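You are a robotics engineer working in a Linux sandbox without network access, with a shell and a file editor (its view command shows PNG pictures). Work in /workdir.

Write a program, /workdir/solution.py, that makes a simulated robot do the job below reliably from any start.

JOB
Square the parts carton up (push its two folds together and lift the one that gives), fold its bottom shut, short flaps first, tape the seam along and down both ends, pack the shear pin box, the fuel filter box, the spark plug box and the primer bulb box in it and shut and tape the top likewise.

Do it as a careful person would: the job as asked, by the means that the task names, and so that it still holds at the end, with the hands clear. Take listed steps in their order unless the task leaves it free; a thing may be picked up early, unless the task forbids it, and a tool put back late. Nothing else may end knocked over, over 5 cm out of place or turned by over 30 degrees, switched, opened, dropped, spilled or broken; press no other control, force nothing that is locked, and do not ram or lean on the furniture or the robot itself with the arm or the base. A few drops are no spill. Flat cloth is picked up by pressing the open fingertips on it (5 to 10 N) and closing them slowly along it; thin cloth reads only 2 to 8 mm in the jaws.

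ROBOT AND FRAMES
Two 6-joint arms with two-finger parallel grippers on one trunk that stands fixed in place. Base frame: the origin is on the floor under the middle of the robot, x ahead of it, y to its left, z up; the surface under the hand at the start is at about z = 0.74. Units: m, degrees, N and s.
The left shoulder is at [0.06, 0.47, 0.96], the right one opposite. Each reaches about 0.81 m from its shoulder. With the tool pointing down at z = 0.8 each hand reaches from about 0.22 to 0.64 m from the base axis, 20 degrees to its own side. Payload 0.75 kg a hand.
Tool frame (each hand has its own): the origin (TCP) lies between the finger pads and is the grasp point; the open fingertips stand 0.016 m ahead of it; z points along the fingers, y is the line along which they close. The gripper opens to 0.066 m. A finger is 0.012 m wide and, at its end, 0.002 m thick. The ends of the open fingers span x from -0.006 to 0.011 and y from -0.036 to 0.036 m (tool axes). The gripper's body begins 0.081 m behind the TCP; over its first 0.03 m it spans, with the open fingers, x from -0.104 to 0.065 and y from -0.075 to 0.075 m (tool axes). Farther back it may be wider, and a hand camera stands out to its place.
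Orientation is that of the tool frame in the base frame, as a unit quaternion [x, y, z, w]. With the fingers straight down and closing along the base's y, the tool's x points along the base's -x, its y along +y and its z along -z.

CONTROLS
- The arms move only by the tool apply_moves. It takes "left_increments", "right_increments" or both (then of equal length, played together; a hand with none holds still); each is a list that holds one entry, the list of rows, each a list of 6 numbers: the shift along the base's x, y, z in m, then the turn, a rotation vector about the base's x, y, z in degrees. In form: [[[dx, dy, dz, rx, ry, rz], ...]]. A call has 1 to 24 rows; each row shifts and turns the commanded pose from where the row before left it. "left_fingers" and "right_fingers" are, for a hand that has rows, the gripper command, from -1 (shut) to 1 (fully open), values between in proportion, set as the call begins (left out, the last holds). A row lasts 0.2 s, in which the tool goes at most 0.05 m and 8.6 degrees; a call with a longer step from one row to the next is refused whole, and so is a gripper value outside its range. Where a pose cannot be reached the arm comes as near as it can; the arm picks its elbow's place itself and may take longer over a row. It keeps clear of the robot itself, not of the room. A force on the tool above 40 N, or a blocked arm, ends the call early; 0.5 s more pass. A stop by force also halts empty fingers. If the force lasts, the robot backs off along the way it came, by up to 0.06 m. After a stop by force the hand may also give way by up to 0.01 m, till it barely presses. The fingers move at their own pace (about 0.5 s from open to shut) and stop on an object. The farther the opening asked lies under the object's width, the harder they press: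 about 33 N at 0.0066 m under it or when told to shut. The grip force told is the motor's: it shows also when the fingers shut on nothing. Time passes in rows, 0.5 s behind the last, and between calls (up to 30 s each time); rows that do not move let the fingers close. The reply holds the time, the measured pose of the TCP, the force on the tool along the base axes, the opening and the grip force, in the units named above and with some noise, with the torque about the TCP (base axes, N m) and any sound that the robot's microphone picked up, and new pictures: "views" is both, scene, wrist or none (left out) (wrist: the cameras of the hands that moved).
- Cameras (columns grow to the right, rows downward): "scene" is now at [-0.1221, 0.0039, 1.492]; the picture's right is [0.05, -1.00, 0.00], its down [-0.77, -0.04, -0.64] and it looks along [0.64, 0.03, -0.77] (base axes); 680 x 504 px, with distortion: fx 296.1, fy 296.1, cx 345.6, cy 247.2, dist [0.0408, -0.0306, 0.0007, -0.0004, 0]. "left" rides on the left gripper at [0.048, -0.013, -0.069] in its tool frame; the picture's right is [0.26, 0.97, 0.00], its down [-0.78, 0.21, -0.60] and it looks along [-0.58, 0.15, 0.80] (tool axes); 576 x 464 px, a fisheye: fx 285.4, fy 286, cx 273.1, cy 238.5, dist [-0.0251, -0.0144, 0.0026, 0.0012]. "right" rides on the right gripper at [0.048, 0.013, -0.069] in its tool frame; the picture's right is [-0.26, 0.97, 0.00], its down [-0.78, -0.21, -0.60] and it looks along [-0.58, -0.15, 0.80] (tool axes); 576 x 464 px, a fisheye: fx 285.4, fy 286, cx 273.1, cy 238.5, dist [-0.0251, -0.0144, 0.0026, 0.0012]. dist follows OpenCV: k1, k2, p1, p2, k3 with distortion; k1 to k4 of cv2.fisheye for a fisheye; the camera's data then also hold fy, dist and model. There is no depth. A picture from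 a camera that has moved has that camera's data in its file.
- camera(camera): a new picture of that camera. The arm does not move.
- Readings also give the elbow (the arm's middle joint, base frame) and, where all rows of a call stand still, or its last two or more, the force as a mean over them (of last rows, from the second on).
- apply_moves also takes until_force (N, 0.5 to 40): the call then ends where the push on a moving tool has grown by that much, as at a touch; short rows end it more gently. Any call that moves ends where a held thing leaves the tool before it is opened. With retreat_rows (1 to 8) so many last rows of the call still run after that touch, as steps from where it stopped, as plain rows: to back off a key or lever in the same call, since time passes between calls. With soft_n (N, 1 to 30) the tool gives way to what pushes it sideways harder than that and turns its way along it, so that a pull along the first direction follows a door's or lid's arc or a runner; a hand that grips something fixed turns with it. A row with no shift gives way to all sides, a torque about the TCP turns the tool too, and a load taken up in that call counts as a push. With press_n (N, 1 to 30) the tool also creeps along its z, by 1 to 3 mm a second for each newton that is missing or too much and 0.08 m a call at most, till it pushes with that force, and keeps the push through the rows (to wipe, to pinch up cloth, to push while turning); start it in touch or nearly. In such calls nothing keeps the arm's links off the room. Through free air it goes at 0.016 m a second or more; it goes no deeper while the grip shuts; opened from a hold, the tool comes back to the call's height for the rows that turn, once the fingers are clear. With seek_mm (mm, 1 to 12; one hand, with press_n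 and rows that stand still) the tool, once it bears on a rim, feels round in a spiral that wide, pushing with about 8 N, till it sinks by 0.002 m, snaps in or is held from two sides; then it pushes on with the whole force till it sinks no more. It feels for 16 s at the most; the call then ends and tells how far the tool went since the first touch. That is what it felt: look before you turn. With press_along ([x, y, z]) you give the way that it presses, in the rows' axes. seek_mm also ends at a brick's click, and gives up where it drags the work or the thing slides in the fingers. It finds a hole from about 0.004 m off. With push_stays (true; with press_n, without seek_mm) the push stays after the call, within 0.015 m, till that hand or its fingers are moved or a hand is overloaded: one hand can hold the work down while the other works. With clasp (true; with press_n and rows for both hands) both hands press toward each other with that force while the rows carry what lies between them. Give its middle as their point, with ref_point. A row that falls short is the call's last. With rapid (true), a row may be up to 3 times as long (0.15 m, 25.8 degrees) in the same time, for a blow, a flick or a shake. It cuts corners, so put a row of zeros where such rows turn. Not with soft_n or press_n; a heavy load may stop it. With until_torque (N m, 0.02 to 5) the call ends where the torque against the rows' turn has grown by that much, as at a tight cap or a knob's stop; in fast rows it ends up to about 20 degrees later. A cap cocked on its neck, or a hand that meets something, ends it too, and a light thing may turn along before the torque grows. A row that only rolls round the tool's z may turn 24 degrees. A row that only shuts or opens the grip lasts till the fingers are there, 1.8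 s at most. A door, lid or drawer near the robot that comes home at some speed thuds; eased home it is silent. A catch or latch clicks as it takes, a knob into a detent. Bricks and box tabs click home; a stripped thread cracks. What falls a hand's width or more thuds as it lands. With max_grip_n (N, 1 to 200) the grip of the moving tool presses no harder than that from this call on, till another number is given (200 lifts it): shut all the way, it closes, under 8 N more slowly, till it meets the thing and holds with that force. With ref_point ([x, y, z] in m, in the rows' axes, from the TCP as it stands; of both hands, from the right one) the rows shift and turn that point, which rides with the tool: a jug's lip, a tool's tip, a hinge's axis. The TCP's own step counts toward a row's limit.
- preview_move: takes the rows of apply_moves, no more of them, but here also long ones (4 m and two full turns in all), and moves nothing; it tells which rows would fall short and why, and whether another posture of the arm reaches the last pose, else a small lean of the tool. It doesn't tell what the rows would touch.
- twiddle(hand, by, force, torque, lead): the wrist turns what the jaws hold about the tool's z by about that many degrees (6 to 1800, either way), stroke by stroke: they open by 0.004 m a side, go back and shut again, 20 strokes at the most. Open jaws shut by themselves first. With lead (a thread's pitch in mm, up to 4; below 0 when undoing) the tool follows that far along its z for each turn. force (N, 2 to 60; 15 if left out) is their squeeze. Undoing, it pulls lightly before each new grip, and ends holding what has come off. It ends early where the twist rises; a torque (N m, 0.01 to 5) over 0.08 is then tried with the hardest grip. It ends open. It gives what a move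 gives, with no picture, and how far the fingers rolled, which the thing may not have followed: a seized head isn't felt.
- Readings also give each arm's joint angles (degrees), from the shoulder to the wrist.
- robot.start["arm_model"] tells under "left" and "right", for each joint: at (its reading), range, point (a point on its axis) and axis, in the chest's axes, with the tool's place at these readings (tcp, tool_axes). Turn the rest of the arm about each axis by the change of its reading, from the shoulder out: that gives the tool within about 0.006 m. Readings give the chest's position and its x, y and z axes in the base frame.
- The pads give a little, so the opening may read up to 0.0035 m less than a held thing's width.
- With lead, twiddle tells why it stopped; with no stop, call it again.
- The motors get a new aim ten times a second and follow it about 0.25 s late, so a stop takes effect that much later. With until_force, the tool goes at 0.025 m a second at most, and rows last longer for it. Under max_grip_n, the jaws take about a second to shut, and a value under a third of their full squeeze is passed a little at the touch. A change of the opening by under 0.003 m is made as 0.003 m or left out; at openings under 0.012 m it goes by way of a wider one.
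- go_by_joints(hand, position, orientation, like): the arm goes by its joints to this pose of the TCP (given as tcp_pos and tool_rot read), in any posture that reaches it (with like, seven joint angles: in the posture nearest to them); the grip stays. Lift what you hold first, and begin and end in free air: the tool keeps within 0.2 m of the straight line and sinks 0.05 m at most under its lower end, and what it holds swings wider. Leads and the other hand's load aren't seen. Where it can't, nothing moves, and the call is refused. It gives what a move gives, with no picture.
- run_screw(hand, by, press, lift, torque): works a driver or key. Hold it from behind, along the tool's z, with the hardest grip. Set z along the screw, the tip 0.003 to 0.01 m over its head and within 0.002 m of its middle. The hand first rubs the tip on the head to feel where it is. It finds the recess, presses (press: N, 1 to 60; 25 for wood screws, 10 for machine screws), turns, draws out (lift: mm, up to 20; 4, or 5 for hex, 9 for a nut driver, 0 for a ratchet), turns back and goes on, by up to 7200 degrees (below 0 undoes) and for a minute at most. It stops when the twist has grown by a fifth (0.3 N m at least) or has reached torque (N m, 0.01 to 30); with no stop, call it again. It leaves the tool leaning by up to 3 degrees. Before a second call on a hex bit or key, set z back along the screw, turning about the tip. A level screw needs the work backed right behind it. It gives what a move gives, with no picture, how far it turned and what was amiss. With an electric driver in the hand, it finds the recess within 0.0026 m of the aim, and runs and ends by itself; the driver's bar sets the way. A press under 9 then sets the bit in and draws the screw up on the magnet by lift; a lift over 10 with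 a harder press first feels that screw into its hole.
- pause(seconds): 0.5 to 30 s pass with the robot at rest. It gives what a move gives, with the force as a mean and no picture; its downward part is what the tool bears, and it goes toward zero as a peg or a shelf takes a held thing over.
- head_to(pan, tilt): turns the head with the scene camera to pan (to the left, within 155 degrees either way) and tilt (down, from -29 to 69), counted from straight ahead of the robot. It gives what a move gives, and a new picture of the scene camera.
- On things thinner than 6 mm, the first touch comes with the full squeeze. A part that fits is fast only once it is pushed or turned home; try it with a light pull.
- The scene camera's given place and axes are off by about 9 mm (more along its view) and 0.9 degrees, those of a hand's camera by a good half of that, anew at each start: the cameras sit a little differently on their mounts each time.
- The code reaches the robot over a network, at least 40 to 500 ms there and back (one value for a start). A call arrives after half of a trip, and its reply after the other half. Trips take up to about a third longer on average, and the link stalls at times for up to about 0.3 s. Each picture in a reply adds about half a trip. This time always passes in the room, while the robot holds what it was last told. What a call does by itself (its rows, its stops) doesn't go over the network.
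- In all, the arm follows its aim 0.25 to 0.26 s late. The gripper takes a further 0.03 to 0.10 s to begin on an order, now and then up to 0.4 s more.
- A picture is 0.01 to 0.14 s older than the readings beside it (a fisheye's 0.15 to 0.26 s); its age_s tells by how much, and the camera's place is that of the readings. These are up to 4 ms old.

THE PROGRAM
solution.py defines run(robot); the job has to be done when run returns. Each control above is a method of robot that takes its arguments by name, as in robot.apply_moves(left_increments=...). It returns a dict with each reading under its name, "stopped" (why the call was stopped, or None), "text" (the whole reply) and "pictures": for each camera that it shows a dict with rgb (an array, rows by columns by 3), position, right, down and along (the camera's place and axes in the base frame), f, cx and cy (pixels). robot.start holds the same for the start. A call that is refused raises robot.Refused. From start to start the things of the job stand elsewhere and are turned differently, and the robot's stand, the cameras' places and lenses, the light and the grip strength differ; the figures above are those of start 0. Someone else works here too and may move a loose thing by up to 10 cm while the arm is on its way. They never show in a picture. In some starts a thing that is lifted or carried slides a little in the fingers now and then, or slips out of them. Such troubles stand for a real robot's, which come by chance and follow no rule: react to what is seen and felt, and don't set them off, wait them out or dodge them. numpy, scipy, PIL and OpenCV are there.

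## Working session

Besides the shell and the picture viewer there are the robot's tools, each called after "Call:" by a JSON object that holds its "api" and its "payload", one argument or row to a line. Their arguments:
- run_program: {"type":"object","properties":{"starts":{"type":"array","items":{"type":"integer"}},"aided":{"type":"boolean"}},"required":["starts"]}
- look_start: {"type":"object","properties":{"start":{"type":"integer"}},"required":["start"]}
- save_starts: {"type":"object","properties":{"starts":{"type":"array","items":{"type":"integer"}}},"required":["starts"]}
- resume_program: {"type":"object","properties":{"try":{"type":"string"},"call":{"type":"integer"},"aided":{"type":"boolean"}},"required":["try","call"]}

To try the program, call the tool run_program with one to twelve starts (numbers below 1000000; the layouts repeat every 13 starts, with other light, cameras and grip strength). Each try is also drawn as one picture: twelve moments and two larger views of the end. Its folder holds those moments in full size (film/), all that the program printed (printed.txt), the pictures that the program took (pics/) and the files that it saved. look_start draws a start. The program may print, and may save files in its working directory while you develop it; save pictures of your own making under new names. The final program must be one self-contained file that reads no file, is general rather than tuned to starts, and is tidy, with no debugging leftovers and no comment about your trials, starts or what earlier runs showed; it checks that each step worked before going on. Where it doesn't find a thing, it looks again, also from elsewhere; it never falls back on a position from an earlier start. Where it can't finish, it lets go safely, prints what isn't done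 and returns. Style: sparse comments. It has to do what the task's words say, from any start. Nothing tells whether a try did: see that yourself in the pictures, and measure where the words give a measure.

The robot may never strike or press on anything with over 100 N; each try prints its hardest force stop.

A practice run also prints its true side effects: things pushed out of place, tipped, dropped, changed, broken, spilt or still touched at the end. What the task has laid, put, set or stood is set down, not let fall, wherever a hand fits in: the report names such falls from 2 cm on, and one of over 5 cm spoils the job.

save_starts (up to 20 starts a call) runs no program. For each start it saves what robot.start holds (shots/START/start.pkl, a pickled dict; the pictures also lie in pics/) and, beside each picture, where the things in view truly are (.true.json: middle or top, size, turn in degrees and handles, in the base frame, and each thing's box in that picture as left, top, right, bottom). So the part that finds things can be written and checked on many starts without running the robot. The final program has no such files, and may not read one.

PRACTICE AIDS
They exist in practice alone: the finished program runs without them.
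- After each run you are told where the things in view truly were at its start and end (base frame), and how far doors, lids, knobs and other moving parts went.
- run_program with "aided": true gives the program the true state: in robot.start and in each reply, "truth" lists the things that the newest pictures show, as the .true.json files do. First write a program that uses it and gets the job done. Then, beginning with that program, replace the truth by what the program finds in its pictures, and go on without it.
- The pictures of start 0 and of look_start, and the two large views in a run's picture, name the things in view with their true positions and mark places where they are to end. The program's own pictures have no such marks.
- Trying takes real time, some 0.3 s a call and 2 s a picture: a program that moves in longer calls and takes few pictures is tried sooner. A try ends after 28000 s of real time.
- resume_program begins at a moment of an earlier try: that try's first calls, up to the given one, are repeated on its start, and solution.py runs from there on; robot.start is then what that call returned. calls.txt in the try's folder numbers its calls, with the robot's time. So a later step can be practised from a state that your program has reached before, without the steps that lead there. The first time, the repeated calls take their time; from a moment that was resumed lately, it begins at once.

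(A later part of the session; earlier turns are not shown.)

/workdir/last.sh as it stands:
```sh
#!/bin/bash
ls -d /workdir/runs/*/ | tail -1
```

View /workdir/tmp/m.png

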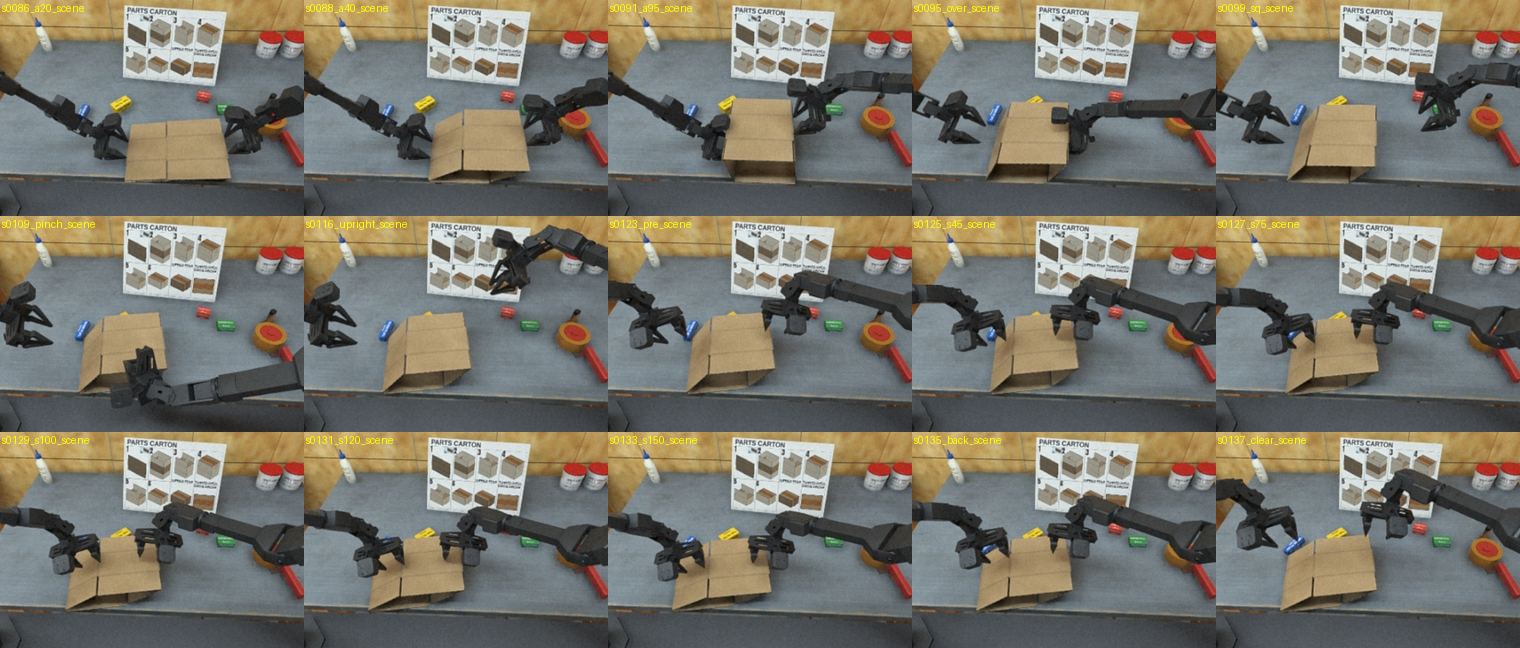

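```bash
cd /workdir; ls dev runs; cat dev/core.py
```

```text
dev:
__pycache__
ba.py
bot.py
chk.py
chk2.py
core.py
dbg.py
design.py
e1.py
e2.py
e3.py
e4.py
e5.py
e6.py
e7.py
exp_cal.py
fit1.py
fit2.py
fit3.py
fit4.py
kin.py
t1.py
t2.py

runs:
002_start1
004_start0
005_start0
006_start0
006_start13
007_start0
008_start0
009_start0
010_start0
011_start0
012_start0
013_start0
014_start0
015_start0
016_start0
017_start0
018_start0
019_start0
020_start0
021_start0
022_start0
023_start0
024_start0
025_start0
import cv2
import numpy as np
from scipy.optimize import least_squares
from scipy.spatial.transform import Rotation

# ---------------------------------------------------------------- geometry

X, Y, Z = np.eye(3)
HANDS = ('left', 'right')
SIDE = {'left': 1, 'right': -1}


class Failed(Exception):
    pass


def vec(*v):
    return np.array(v, float)


def norm(v):
    return np.linalg.norm(v, axis=-1)


def unit(v):
    v = np.asarray(v, float)
    return v / norm(v)[..., None]


def skew(v):
    return np.cross(np.eye(3), np.asarray(v)[..., None, :])


def rot(axis, deg):
    k, a = skew(axis), np.radians(deg)
    return np.eye(3) + np.sin(a) * k + (1 - np.cos(a)) * k @ k


def turn(v):
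    return Rotation.from_rotvec(np.radians(v)).as_matrix()


def turn_of(R):
    return np.degrees(Rotation.from_matrix(R).as_rotvec())


def wrap(a, period=360):
    return (a + period / 2) % period - period / 2


def heading(v):
    return np.degrees(np.arctan2(v[1], v[0]))


def cosd(a):
    return np.cos(np.radians(a))


def sind(a):
    return np.sin(np.radians(a))


def frame(z, x):
    z = unit(z)
    x = unit(x - z * (x @ z))
    return np.column_stack([x, np.cross(z, x), z])


DOWN = frame(-Z, -X)


def aim(head, tilt=0, roll=0):
    """Tool tilted from straight down toward a heading, then rolled about its own axis."""
    return rot(Z, head) @ rot(Y, -tilt) @ DOWN @ rot(Z, roll)


# ---------------------------------------------------------------- arm model

UPPER, BEND, FORE, HAND = np.hypot(.3, .06), np.degrees(np.arctan2(.06, .3)), .3, .1997
LEVEL = frame(X, -Z)
LIMITS = np.array([[-175, 175], [-104, 70], [2, 178], [-175, 175], [-105, 126], [-175, 175.]])


def shoulder(hand):
    return vec(.06, .47 * SIDE[hand], .96)


def chain(hand, q):
    """Tool pose, and the axis and a point of every joint."""
    s, top = SIDE[hand], shoulder(hand)
    waist = rot(Z, -s * q[0])
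    elbow = top + waist @ rot(Y, q[1] + BEND)[:, 2] * UPPER
    fore = waist @ rot(Y, q[1] + q[2] - 90)
    wrist = elbow + fore[:, 0] * FORE
    rolled = fore @ rot(X, -s * q[3])
    R = rolled @ rot(Y, q[4]) @ rot(X, -s * q[5]) @ LEVEL
    axes = np.array([-s * Z, waist[:, 1], waist[:, 1], -s * fore[:, 0], rolled[:, 1], -s * R[:, 2]])
    return wrist + R[:, 2] * HAND, R, axes, np.array([top, top, elbow, wrist, wrist, wrist])


def forward(hand, q):
    return chain(hand, q)[:2]


def inverse(hand, p, R, near=None):
    """Joint angles nearest to `near` (wrist bent down without it), or None beyond the arm's length."""
    s, w = SIDE[hand], p - R[:, 2] * HAND - shoulder(hand)
    d = norm(w)
    if not .05 < d < UPPER + FORE - 1e-4:
        return None
    q1 = -s * heading(w)
    q2 = np.degrees(np.arctan2(np.hypot(w[0], w[1]), w[2])
                    - np.arccos((UPPER ** 2 + d * d - FORE ** 2) / (2 * UPPER * d))) - BEND
    q3 = 180 - np.degrees(np.arccos((UPPER ** 2 + FORE ** 2 - d * d) / (2 * UPPER * FORE))) + BEND
    M = (rot(Z, -s * q1) @ rot(Y, q2 + q3 - 90)).T @ R @ LEVEL.T
    q = vec(q1, q2, q3, -s * np.degrees(np.arctan2(M[1, 0], -M[2, 0])),
            np.degrees(np.arccos(np.clip(M[0, 0], -1, 1))), -s * np.degrees(np.arctan2(M[0, 1], M[0, 2])))
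    if near is None:
        return q
    both = [near + wrap(a - near) for a in (q, q * (1, 1, 1, 1, -1, 1) + (0, 0, 0, 180, 0, 180))]
    return min(both, key=lambda a: norm(a - near))


def margin(q):
    return -99 if q is None else min((q - LIMITS[:, 0]).min(), (LIMITS[:, 1] - q).min())


def weight_torques(hand, q):
    p, R, axes, at = chain(hand, q)
    top, elbow, wrist = at[1:4]
    masses = [(.8, top + .7 * (elbow - top), 1), (.35, elbow + .4 * (wrist - elbow), 2),
              (.4, elbow + .8 * (wrist - elbow), 3), (.25, wrist + .04 * R[:, 2], 4),
              (.55, wrist + R @ vec(-.01, 0, .1), 5)]
    return sum((axes * np.cross(c - at, -9.81 * m * Z)).sum(1) * (np.arange(6) <= last) for m, c, last in masses)


def trail(hand, q, way):
    """How far the soft joints rest from their command, given the way each last moved."""
    load = weight_torques(hand, q)
    sag = vec(0, .11, -.41, 0, .1, 0) + vec(0, .19, .133, .94, .5, 0) * load
    return sag - way * (vec(.17, .55, .3, .2, .2, .25) + vec(0, .078, 0, 0, 0, 0) * np.abs(load))


STIFFNESS = np.degrees(vec(2.75, 4.6, 4.0, 1.25, 1.4, .4))


class Arm:
    def __init__(self, hand):
        self.hand = hand
        self.offset = np.zeros(6)
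        self.mount = np.zeros(6)
        self.bias = np.zeros(6)
        self.way = np.zeros(6)
        self.q = self.sent = None

    def command(self, q, way):
        return forward(self.hand, q - self.offset - trail(self.hand, q, way) + self.bias)


def reading(reply, hand):
    return (np.array(reply[hand + '_tcp_pos']), Rotation.from_quat(reply[hand + '_tool_rot']).as_matrix(),
            np.delete(reply[hand + '_joint angles'], 2))


def corrected(hand, p, R, q, offset):
    (p0, R0), (p1, R1) = forward(hand, q), forward(hand, q + offset)
    return p + p1 - p0, R1 @ R0.T @ R


class View:
    """A hand camera's picture with its calibrated place."""

    def __init__(self, hand, picture, reply):
        self.hand, self.rgb = hand, picture['rgb']
        self.f, self.c = vec(picture['f'], picture.get('fy', picture['f'])), vec(picture['cx'], picture['cy'])
        self.dist = np.array(picture['dist'], float)
        self.read = reading(reply, hand)
        self.width = reply[hand + '_gripper_width']
        axes = np.column_stack([picture[k] for k in ('right', 'down', 'along')])
        p, R, _ = self.read
        self.seat = R.T @ (picture['position'] - p), R.T @ Rotation.from_matrix(axes).as_matrix()
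        self.place(np.zeros(6), np.zeros(6))

    def place(self, offset, mount):
        p, R = self.tool = corrected(self.hand, *self.read, offset)
        self.p = p + R @ (self.seat[0] + mount[:3])
        self.R = R @ turn(mount[3:]) @ self.seat[1]
        return self

    def bend(self, t):
        return 1 + np.polyval(np.r_[self.dist[::-1], 0], t * t)

    def project(self, points):
        c = (points - self.p) @ self.R
        r = norm(c[..., :2]) + 1e-12
        t = np.minimum(np.arctan2(r, c[..., 2]), 1.5)
        return c[..., :2] * (t * self.bend(t) / r)[..., None] * self.f + self.c

    def bearing(self, pixels):
        m = (pixels - self.c) / self.f
        r = t = norm(m) + 1e-12
        for _ in range(6):
            t = r / self.bend(t)
        return np.concatenate([m * (np.sin(t) / r)[..., None], np.cos(t)[..., None]], -1)

    def on_level(self, pixels, z):
        ray = self.bearing(pixels) @ self.R.T
        return self.p + ray * ((z - self.p[2]) / ray[..., 2])[..., None]


class Robot:
    """Moves the hands through true poses, making up for joint offsets, sag and friction."""

    def __init__(self, robot):
        self.api, self.reply = robot, robot.start
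        self.arm = {h: Arm(h) for h in HANDS}
        for h in HANDS:
            self.resync(h)

    def call(self, name, **args):
        self.reply = getattr(self.api, name)(**args)
        return self.reply

    def joints(self, hand):
        return reading(self.reply, hand)[2] + self.arm[hand].offset

    def pose(self, hand):
        return corrected(hand, *reading(self.reply, hand), self.arm[hand].offset)

    def goal(self, hand):
        return forward(hand, self.arm[hand].q)

    def width(self, hand):
        return self.reply[hand + '_gripper_width']

    def resync(self, hand):
        arm = self.arm[hand]
        arm.q, arm.way, arm.bias = self.joints(hand), np.zeros(6), np.zeros(6)
        arm.sent = arm.command(arm.q, 0)

    def anchor(self, hand, q):
        """Go by joints, which also makes the controller's aim known exactly."""
        arm = self.arm[hand]
        arm.q, arm.way, arm.bias = q, np.zeros(6), np.zeros(6)
        p, R = arm.sent = arm.command(q, 0)
        self.call('go_by_joints', hand=hand, position=p.tolist(),
                  orientation=Rotation.from_matrix(R).as_quat().tolist(), like=np.insert(q, 2, 0).tolist())

    def play(self, tracks, fingers=None, hold=2, **extra):
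        """Run joint tracks of equal length together; False if the robot stopped short."""
        aims = {}
        for h, track in tracks.items():
            arm, aims[h] = self.arm[h], []
            for q in track:
                arm.way = np.clip(arm.way + (q - arm.q) / .15, -1, 1)
                arm.q = q
                aims[h].append(arm.command(q, arm.way))
            aims[h] += aims[h][-1:] * (hold - 1) + [arm.command(arm.q, 0)] * (hold > 0)
        rows = {h: [] for h in tracks}
        for step in zip(*aims.values()):
            moves = {}
            for h, (p, R) in zip(aims, step):
                arm = self.arm[h]
                moves[h] = np.r_[p - arm.sent[0], turn_of(R @ arm.sent[1].T)]
                arm.sent = p, R
            n = 1 + int(max(max(norm(m[:3]) / .049, norm(m[3:]) / 8.5) for m in moves.values()))
            for h in rows:
                rows[h] += [(moves[h] / n).tolist()] * n
        grips = {h + '_fingers': float(v) for h, v in (fingers or {}).items()}
        for i in range(0, len(rows[h]), 24):
            self.call('apply_moves', **{h + '_increments': [r[i:i + 24]] for h, r in rows.items()}, **grips, **extra)
            if self.reply['stopped']:
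                for h in tracks:
                    self.resync(h)
                return False
        return True

    def trace(self, paths, step=.02, spin=6, start=None):
        """Joint tracks along straight lines through the poses of each hand."""
        q = start or {h: self.arm[h].q for h in paths}
        q, tracks = dict(q), {h: [] for h in paths}
        for poses in zip(*paths.values()):
            legs = {}
            for h, (p, R) in zip(paths, poses):
                p0, R0 = forward(h, q[h])
                legs[h] = p0, R0, p - p0, turn_of(R @ R0.T)
            n = 1 + int(max(max(norm(d) / step, norm(w) / spin) for _, _, d, w in legs.values()) - 1e-6)
            for h, (p0, R0, d, w) in legs.items():
                for t in np.arange(1, n + 1) / n:
                    q[h] = inverse(h, p0 + t * d, turn(t * w) @ R0, q[h])
                    if margin(q[h]) < 0:
                        raise Failed(f'the {h} hand does not reach {np.round(p0 + t * d, 3)}')
                    tracks[h].append(q[h])
        return tracks

    def follow(self, paths, step=.02, spin=6, **extra):
        return self.play(self.trace(paths, step, spin), **extra)

    def move(self, hand, p=None, R=None, grip=None, **extra):
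        p0, R0 = self.goal(hand)
        pose = p0 if p is None else p, R0 if R is None else R
        return self.follow({hand: [pose]}, fingers=None if grip is None else {hand: grip}, **extra)

    def shift(self, hand, by, **extra):
        return self.move(hand, self.goal(hand)[0] + by, **extra)

    def swing(self, targets, **extra):
        """Straight in joint space."""
        n = 1 + int(max((np.abs(q - self.arm[h].q) / vec(4, 4, 5, 7, 7, 8)).max() for h, q in targets.items()))
        return self.play({h: np.linspace(self.arm[h].q, q, n + 1)[1:] for h, q in targets.items()}, **extra)

    def settle(self, *hands, within=.001):
        """Trim the command till hands that hang free are where they should be."""
        for _ in range(3):
            off = [h for h in hands if norm(self.pose(h)[0] - self.goal(h)[0]) > within]
            if not off:
                return
            for h in off:
                arm = self.arm[h]
                miss = inverse(h, *self.goal(h), arm.q) - inverse(h, *self.pose(h), arm.q)
                arm.way = np.clip(miss / .1, -1, 1)
                arm.bias = np.clip(arm.bias + .6 * miss, -3, 3)
            self.play({h: [self.arm[h].q] for h in off}, hold=3)

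    def look(self, *hands):
        reply = self.call('pause', seconds=.5)
        return [View(h, self.api.camera(camera=h)['pictures'][h], reply).place(self.arm[h].offset, self.arm[h].mount)
                for h in hands]


# ---------------------------------------------------------------- calibration

SURVEY = [(.27, .45, 1.08, -10, -10, 0), (.26, .40, 1.08, 80, 55, 130), (.35, .16, 1.04, 80, 60, 100),
          (.40, .35, 1.12, 40, 55, -150), (.38, .15, 1.06, -30, -20, 20), (.30, .20, 1.12, 40, -10, 30),
          (.25, .29, 1.12, -10, 65, -150), (.32, .17, 1.03, -30, 60, 140), (.40, .17, 1.05, -20, -20, -110),
          (.40, .32, 1.06, 35, -20, 0)]


def survey_joints(hand, x, y, z, head, tilt, roll):
    s = SIDE[hand]
    return inverse(hand, vec(x, s * y, z), aim(-s * head, tilt, -s * roll))


def survey(bot):
    views = []
    for k, stop in enumerate(SURVEY):
        targets = {h: survey_joints(h, *stop) for h in HANDS}
        if k == 0:
            for h in HANDS:
                p, R = bot.goal(h)
                bot.move(h, vec(p[0], p[1], 1.08), grip=1, step=.04, hold=0)
                bot.anchor(h, targets[h])
        else:
            bot.swing(targets)
        views += bot.look(*HANDS)
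    return views


def clear_pixels(views):
    """Where pictures taken with open fingers show the room, not the fingers or the lens rim."""
    bright = np.array([cv2.GaussianBlur(v.rgb.max(2), (0, 0), 1) for v in views])
    level = np.median(bright, 0)
    return level > .5 * np.percentile(level, 80)


def feature_tracks(views, features, tolerance):
    parent = {}

    def root(a):
        while parent.setdefault(a, a) != a:
            parent[a] = a = parent[parent[a]]
        return a

    for i, (rays, marks) in enumerate(features):
        for j, (rays2, marks2) in enumerate(features[:i]):
            alike = marks @ marks2.T
            best = alike.argmax(1)
            gap = 1 - np.partition(alike, -2, 1)[:, -2:]
            a = np.flatnonzero((alike.argmax(0)[best] == np.arange(len(best))) & (gap[:, 1] < .58 * gap[:, 0]))
            n = np.cross(unit(views[j].p - views[i].p), rays[a] @ views[i].R.T)
            a = a[np.abs((n * (rays2[best[a]] @ views[j].R.T)).sum(1)) < tolerance * np.maximum(norm(n), .2)]
            if tolerance > .02 and len(a) > 10:
                flat = [r[:, :2] / r[:, 2:] for r in (rays[a], rays2[best[a]])]
                keep = cv2.findEssentialMat(*flat, np.eye(3), cv2.RANSAC, .999, .005)[1]
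                a = a[keep[:, 0] > 0] if keep is not None else a[:0]
            if len(a) > 8:
                for k in a:
                    first = root((i, k))
                    parent[first] = root((j, best[k]))
    groups = {}
    for a in list(parent):
        groups.setdefault(root(a), []).append(a)
    groups = [g for g in groups.values() if len(g) > 2 and len({i for i, _ in g}) == len(g)]
    seen = [(i, n, features[i][0][k]) for n, g in enumerate(groups) for i, k in g]
    if len(groups) < 60:
        raise Failed('the cameras show too little to calibrate the arms')
    return [np.array(column) for column in zip(*seen)]


def adjust(views, state, cam, point, rays):
    """Bundle adjustment of joint offsets, camera mounts and a small slack of every view."""
    n, m = len(views), point.max() + 1
    sigma = np.r_[([3] * 6 + [.005] * 3 + [.5] * 3) * 2, ([.0005] * 3 + [.07] * 3) * n]

    def total(index, size, values):
        out = np.zeros((size,) + values.shape[1:])
        np.add.at(out, index, values)
        return out

    points = None
    for k in range(16):
        chain_rule = np.zeros((n, 6, len(state)))
        for i, v in enumerate(views):
            a, own = 12 * HANDS.index(v.hand), slice(24 + 6 * i, 30 + 6 * i)
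            v.place(state[a:a + 6], state[a + 6:a + 12] + state[own])
            _, R, axes, at = chain(v.hand, v.read[2] + state[a:a + 6])
            chain_rule[i, :, a:a + 6] = np.radians(np.c_[np.cross(axes, v.p - at), axes].T)
            chain_rule[i, :, a + 6:a + 12] = chain_rule[i, :, own] = np.kron(np.diag([1, np.radians(1)]), R)
        eyes = np.array([v.p for v in views])[cam]
        r = np.einsum('nij,nj->ni', np.array([v.R for v in views])[cam], rays)
        if points is None:
            across = np.eye(3) - r[:, :, None] * r[:, None]
            points = np.linalg.solve(total(point, m, across) + 1e-9 * np.eye(3),
                                     total(point, m, across @ eyes[..., None]))[..., 0]
        far = norm(points[point] - eyes)
        u = (points[point] - eyes) / far[:, None]
        miss = (u - r)[..., None]
        w = ((far > .1) / (1 + (norm(u - r) / max(.002, .04 * .65 ** k)) ** 2) / .002 ** 2)[:, None, None]
        by_point = (np.eye(3) - u[:, :, None] * u[:, None]) / far[:, None, None]
        by_cam = np.concatenate([-by_point, skew(r)], 2)
        wp, wc = w * by_point.transpose(0, 2, 1), w * by_cam.transpose(0, 2, 1)
        spread = np.linalg.inv(total(point, m, wp @ by_point) + 30 * np.eye(3))
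        pull = total(point, m, wp @ miss)[..., 0]
        link = np.zeros((n, 6, m, 3))
        link[cam, :, point] = wc @ by_point
        eased = np.einsum('nimj,mjk->nimk', link, spread).reshape(6 * n, -1)
        link, J = link.reshape(6 * n, -1), chain_rule.reshape(6 * n, -1)
        H = -eased @ link.T
        for i, block in enumerate(total(cam, n, wc @ by_cam)):
            H[6 * i:6 * i + 6, 6 * i:6 * i + 6] += block
        g = total(cam, n, wc @ miss).ravel() - eased @ pull.ravel()
        step = -np.linalg.solve(J.T @ H @ J + np.diag(sigma ** -2), J.T @ g + state / sigma ** 2)
        points = points - np.einsum('mij,mj->mi', spread, pull + (link.T @ J @ step).reshape(m, 3))
        state = state + step
    good = norm(u - r) < .004
    return state, points[np.bincount(point, good) > 2], good.mean()


def calibrate(views):
    """Joint offsets and camera mounts of both arms, and the points seen in the room."""
    sift = cv2.SIFT_create(1500, contrastThreshold=.02, enable_precise_upscale=True)
    clear = {h: clear_pixels([v for v in views if v.hand == h]) for h in HANDS}
    features = []
    for v in views:
        mask = cv2.erode(clear[v.hand].astype(np.uint8), np.ones((9, 9)))
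        spots, marks = sift.detectAndCompute(cv2.cvtColor(v.rgb, cv2.COLOR_RGB2GRAY), mask)
        small = np.array([s.size < 12 for s in spots])
        features.append((v.bearing(np.array([s.pt for s in spots])[small]),
                         np.sqrt(marks / marks.sum(1, keepdims=True))[small]))
    state = np.zeros(24 + 6 * len(views))
    for tolerance in (.2, .007):
        state, points, share = adjust(views, state, *feature_tracks(views, features, tolerance))
    if share < .6:
        raise Failed('the pictures do not agree on the calibration of the arms')
    return state[:24].reshape(2, 2, 6), points
```

```bash
cd /workdir; cat dev/dbg.py dev/e6.py dev/e7.py; cat sc.sh
```

```text
import builtins,pickle,json,os,time
from core import *
import core
np.set_printoptions(precision=4, suppress=True, linewidth=170)
def log(*a):
    with open('out.txt','a') as f: builtins.print(*a,file=f)
class Spy:
    def __init__(s,robot):
        s.robot=robot; s.start=robot.start; s.n=0; s.truth={}; s.fresh={}; s.note(robot.start)
    def note(s,r):
        if r.get('truth'):
            s.fresh={t['name'].replace('parts carton','').strip() or 'carton':t for t in r['truth']}; s.truth.update(s.fresh)
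    def __getattr__(s,name):
        def f(**k):
            r=getattr(s.robot,name)(**k); s.n+=1; s.note(r)
            ex=[l for l in r['text'].split('\n') if not l.startswith(('t:','left_','right_','chest','head','left joints','right joints','pictures','stops so far'))]
            if name!='camera' and (r['stopped'] or ex): log(f'  !! call {s.n}',r['stopped'],' | '.join(ex))
            return r
        return f
def show(b,tag='',hands=HANDS):
    o=f"[{b.api.n}] {tag} t={b.reply['t']}"
    for h in hands:
        p,R=b.pose(h); c,Rc=b.goal(h)
        o+=f"\n   {h[0]} p={p.round(3)} e={((p-c)*1e3).round(1)} er={turn_of(R@Rc.T).round(1)} F={np.round(b.reply[h+'_force']).astype(int)} w={b.width(h)} q={b.joints(h).round().astype(int)}"
    log(o)
def snap(b,tag='',cams=('scene',)):
    from PIL import Image
    T={}
    for c in cams:
        r=b.api.camera(camera=c); T.update(b.api.fresh)
        Image.fromarray(r['pictures'][c]['rgb']).save(f's{b.api.n:04d}_{tag}_{c}.png')
    short=lambda n:''.join(w[0] for w in n.split())
    log(f'   [{b.api.n}] {tag}',' '.join(f"{short(n)}={t['now']:.0f}" for n,t in sorted(T.items()) if 'now' in t and round(t['now'])!=0),*[f"| {n} {t.get('centre',t.get('top'))} y{t.get('yaw')} t{t.get('tilt','')}" for n,t in T.items() if n in SHOWN])
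    return T
def checkpoint(b,name,state=None):
    b.call('pause',seconds=.5)
    pickle.dump((b.arm,b.api.n,b.api.truth,state),open(f'ck_{name}.pkl','wb')); log(f'CHECKPOINT {name} call {b.api.n}')
def restore(robot,run,name):
    import glob
    b=Robot(Spy(robot)); b.arm,b.api.n,b.api.truth,state=pickle.load(open(glob.glob(f'/workdir/runs/{run}*/ck_{name}.pkl')[0],'rb'))
    return b,state
def jgo(b,h,p,R,**k):
    q=inverse(h,p,R); assert margin(q)>0,(h,p,q); b.swing({h:q},**k)
def brief(b,tag,hands=HANDS):
    log(f"[{b.api.n}] {tag} "+' | '.join(f"{h[0]} {(b.pose(h)[0]*1e3).round().astype(int)} e{((b.pose(h)[0]-b.goal(h)[0])*1e3).round().astype(int)} F{np.round(b.reply[h+'_force']).astype(int)} w{b.width(h)*1e3:.0f}" for h in hands))
SHOWN=['inside']
def gunpose(T,r,hd,phi):
    d=rot(Z,hd)[:,0]; u=cosd(phi)*d+sind(phi)*Z; w=np.cross(Z,d); G=np.column_stack([u,np.cross(w,u),w])
    return r+G@T[0],G@T[1]
OFF=vec(.0055,-.005,.0045); TABLE=.7445
def ctruth(b,tag='c',cams=('scene',)):
    """centre, long axis a, tube axis n (toward bottom), alpha; from the newest truth"""
    T=snap(b,tag,cams); g=lambda n,k='centre': np.array(T[n][k])
    n=np.array(next(T[w+' wall']['axis'] for w in('left','back','right') if w+' wall' in T)); n=unit(n)
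    al=next((T[w+' wall']['now'] if w!='back' else 180-T[w+' wall']['now']) for w in('left','back','right') if w+' wall' in T)
    P={}
    for w,off in(('left',.044),('right',.044),('back',.048),('front',.048)):
        for e,s in(('bottom',1),('top',-1)):
            if f'{w} {e} flap' in T: P[w]=g(f'{w} {e} flap','pivot')-s*off*n
        if w+' wall' in T: P[w]=g(w+' wall')
    if 'left' in P and 'right' in P: c=(P['left']+P['right'])/2; a=unit(P['right']-P['left'])
    else:
        c=(P['front']+P['back'])/2; a=unit(P['right']-c) if 'right' in P else unit(c-P['left'])
    log('      carton',(c*1e3).round().astype(int),'a',a.round(2),'n',n.round(2),'al',al)
    return c+OFF,a,n,al
from dbg import *
import dbg
dbg.SHOWN[:]=[]
EDGE=vec(-.006,0,.016)
def at(tip,R,pt=EDGE): return tip-R@pt,R
def square(b,c,e):
    hd=heading(e); RL,RR=aim(hd,45),aim(hd+180,30)
    A=c-.17*e; l=A+Z*(.012*sind(45)+.0025); r=c+.17*e+Z*(.012*sind(30)+.002); B=A+.2*e+Z*.004
    two=lambda gap,up:{'left':[at(l-gap*e+Z*up,RL)],'right':[at(r+gap*e+Z*up,RR)]}
    b.swing({h:inverse(h,*p[0]) for h,p in two(.02,.08).items()},fingers={h:1 for h in HANDS})
    b.follow(two(.012,.005)); b.settle(*HANDS); b.follow(two(.004,0),step=.005,hold=0); b.follow(two(-.011,0),step=.005); brief(b,'push')
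    arc=lambda a,rho: at(B+rho*(cosd(a)*e+sind(a)*Z),RR)
    for aa in ((5,10,15,20),(25,30,40),(50,60,70,80,90,95)):
        b.follow({'right':[arc(a,.128) for a in aa]},step=.005); brief(b,f'a{aa[-1]}'); snap(b,f'a{aa[-1]}')
    b.follow({'left':[at(l-.03*e+Z*.02,RL),at(l-.17*e+Z*.09,RL)]},hold=0)
    b.follow({'right':[arc(a,.128) for a in range(100,166,5)]},step=.007); brief(b,'over'); snap(b,'over')
    b.follow({'right':[arc(a,.128+(165-a)*.0002) for a in range(160,85,-5)]},step=.01); b.shift('right',e*.04+Z*.02)
TIP=vec(0,0,.016)
def stand(b,h,c,n,al,to):
    s=SIDE[h]; k=np.cross(Z,-n)   # turning about k lifts n
    def pose(t,bend,depth=.047,drop=0,up=0):
        Q=rot(k,90*t); m=c+(to-c)*t; m[2]=TABLE+.119*sind(90*t)+.074*cosd(90*t)+up
        B=Q@rot(k,bend); z=B@(-n*cosd(40)-s*k*sind(40)); y=B@Z
        R=frame(z,np.cross(y,z)*s)
        return m+Q@(n*.048+Z*.072-k*.07*cosd(al))+B@n*depth-Z*drop,R
    p,R=pose(0,28,drop=.018); log(p,inverse(h,p,R))
    jgo(b,h,p+n*.035+Z*.1,R,fingers={h:1}); b.move(h,p+n*.04); b.settle(h); b.move(h,p,step=.01); show(b,'at',[h])
    b.move(h,*pose(0,28),grip=-1,step=.005,hold=4); brief(b,'pinch',[h]); ctruth(b,'pinch')
    for ts in ((.1,.2,.3),(.4,.5,.6),(.7,.8,.9,1)):
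        b.follow({h:[pose(t,28*(1-t),up=.003) for t in ts]},step=.012,spin=4); brief(b,'t',[h]); 
    b.move(h,*pose(1,0),step=.004); b.move(h,grip=.3,hold=4); b.shift(h,Z*.06)

def shorts(b,c,a,rim,end=150):
    """a points to the right hand's end"""
    out={'left':-a,'right':a}; R={h:aim(heading(-out[h]),18,SIDE[h]*90) for h in HANDS}
    def pose(h,ang,r=.04,off=0):
        d=-out[h]*sind(ang)+Z*cosd(ang); nrm=out[h]*cosd(ang)+Z*sind(ang)
        p=vec(c[0],c[1],rim-.004)+out[h]*.102+d*r+nrm*(.003+off)
        y=R[h][:,1]; return at(p,R[h],vec(0,.034*np.sign(y@-out[h]),.016))
    b.swing({h:inverse(h,*pose(h,0,.1,.02)) for h in HANDS},fingers={h:1 for h in HANDS})
    b.follow({h:[pose(h,0,.045,.015)] for h in HANDS}); b.settle(*HANDS); show(b,'pre'); snap(b,'pre')
    for aa in ((0,15,30,45),(60,75),(90,100),(110,120),(135,end)):
        b.follow({h:[pose(h,x) for x in aa] for h in HANDS},step=.006); brief(b,f's{aa[-1]}'); ctruth(b,f's{aa[-1]}')
    b.follow({h:[pose(h,x) for x in (135,120,105,90)]+[pose(h,75,.04,.01)] for h in HANDS},step=.008); ctruth(b,'back')
    b.follow({h:[(b.goal(h)[0]+Z*.08+out[h]*.03,R[h])] for h in HANDS}); ctruth(b,'clear')
from e6 import *
def run(robot):
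    b,_=restore(robot,'013','clear')
    square(b,vec(.347,-.041,.74)+OFF,rot(Z,.7)@-Y)
    c,a,n,al=ctruth(b,'sq'); checkpoint(b,'sq')
    b.swing({'left':inverse('left',vec(.33,.33,.95),aim(-70,40))})
    stand(b,'right',c,n,al,vec(.39,-.03,0))
    c,a,n,al=ctruth(b,'upright'); checkpoint(b,'upright')
    b.shift('right',vec(-.04,-.1,0))
    shorts(b,c,a,c[2]+.048); checkpoint(b,'shorts')
#!/bin/bash
# newest run: log and all scene snaps
cd /workdir; D=$(./last.sh); cut -c1-220 ${D}out.txt; python3 mos.py ${1:-4} ${2:-1} $(for f in ${D}s0*scene.png; do echo $f:${3:-150,100,530,370}; done) >/dev/null
```

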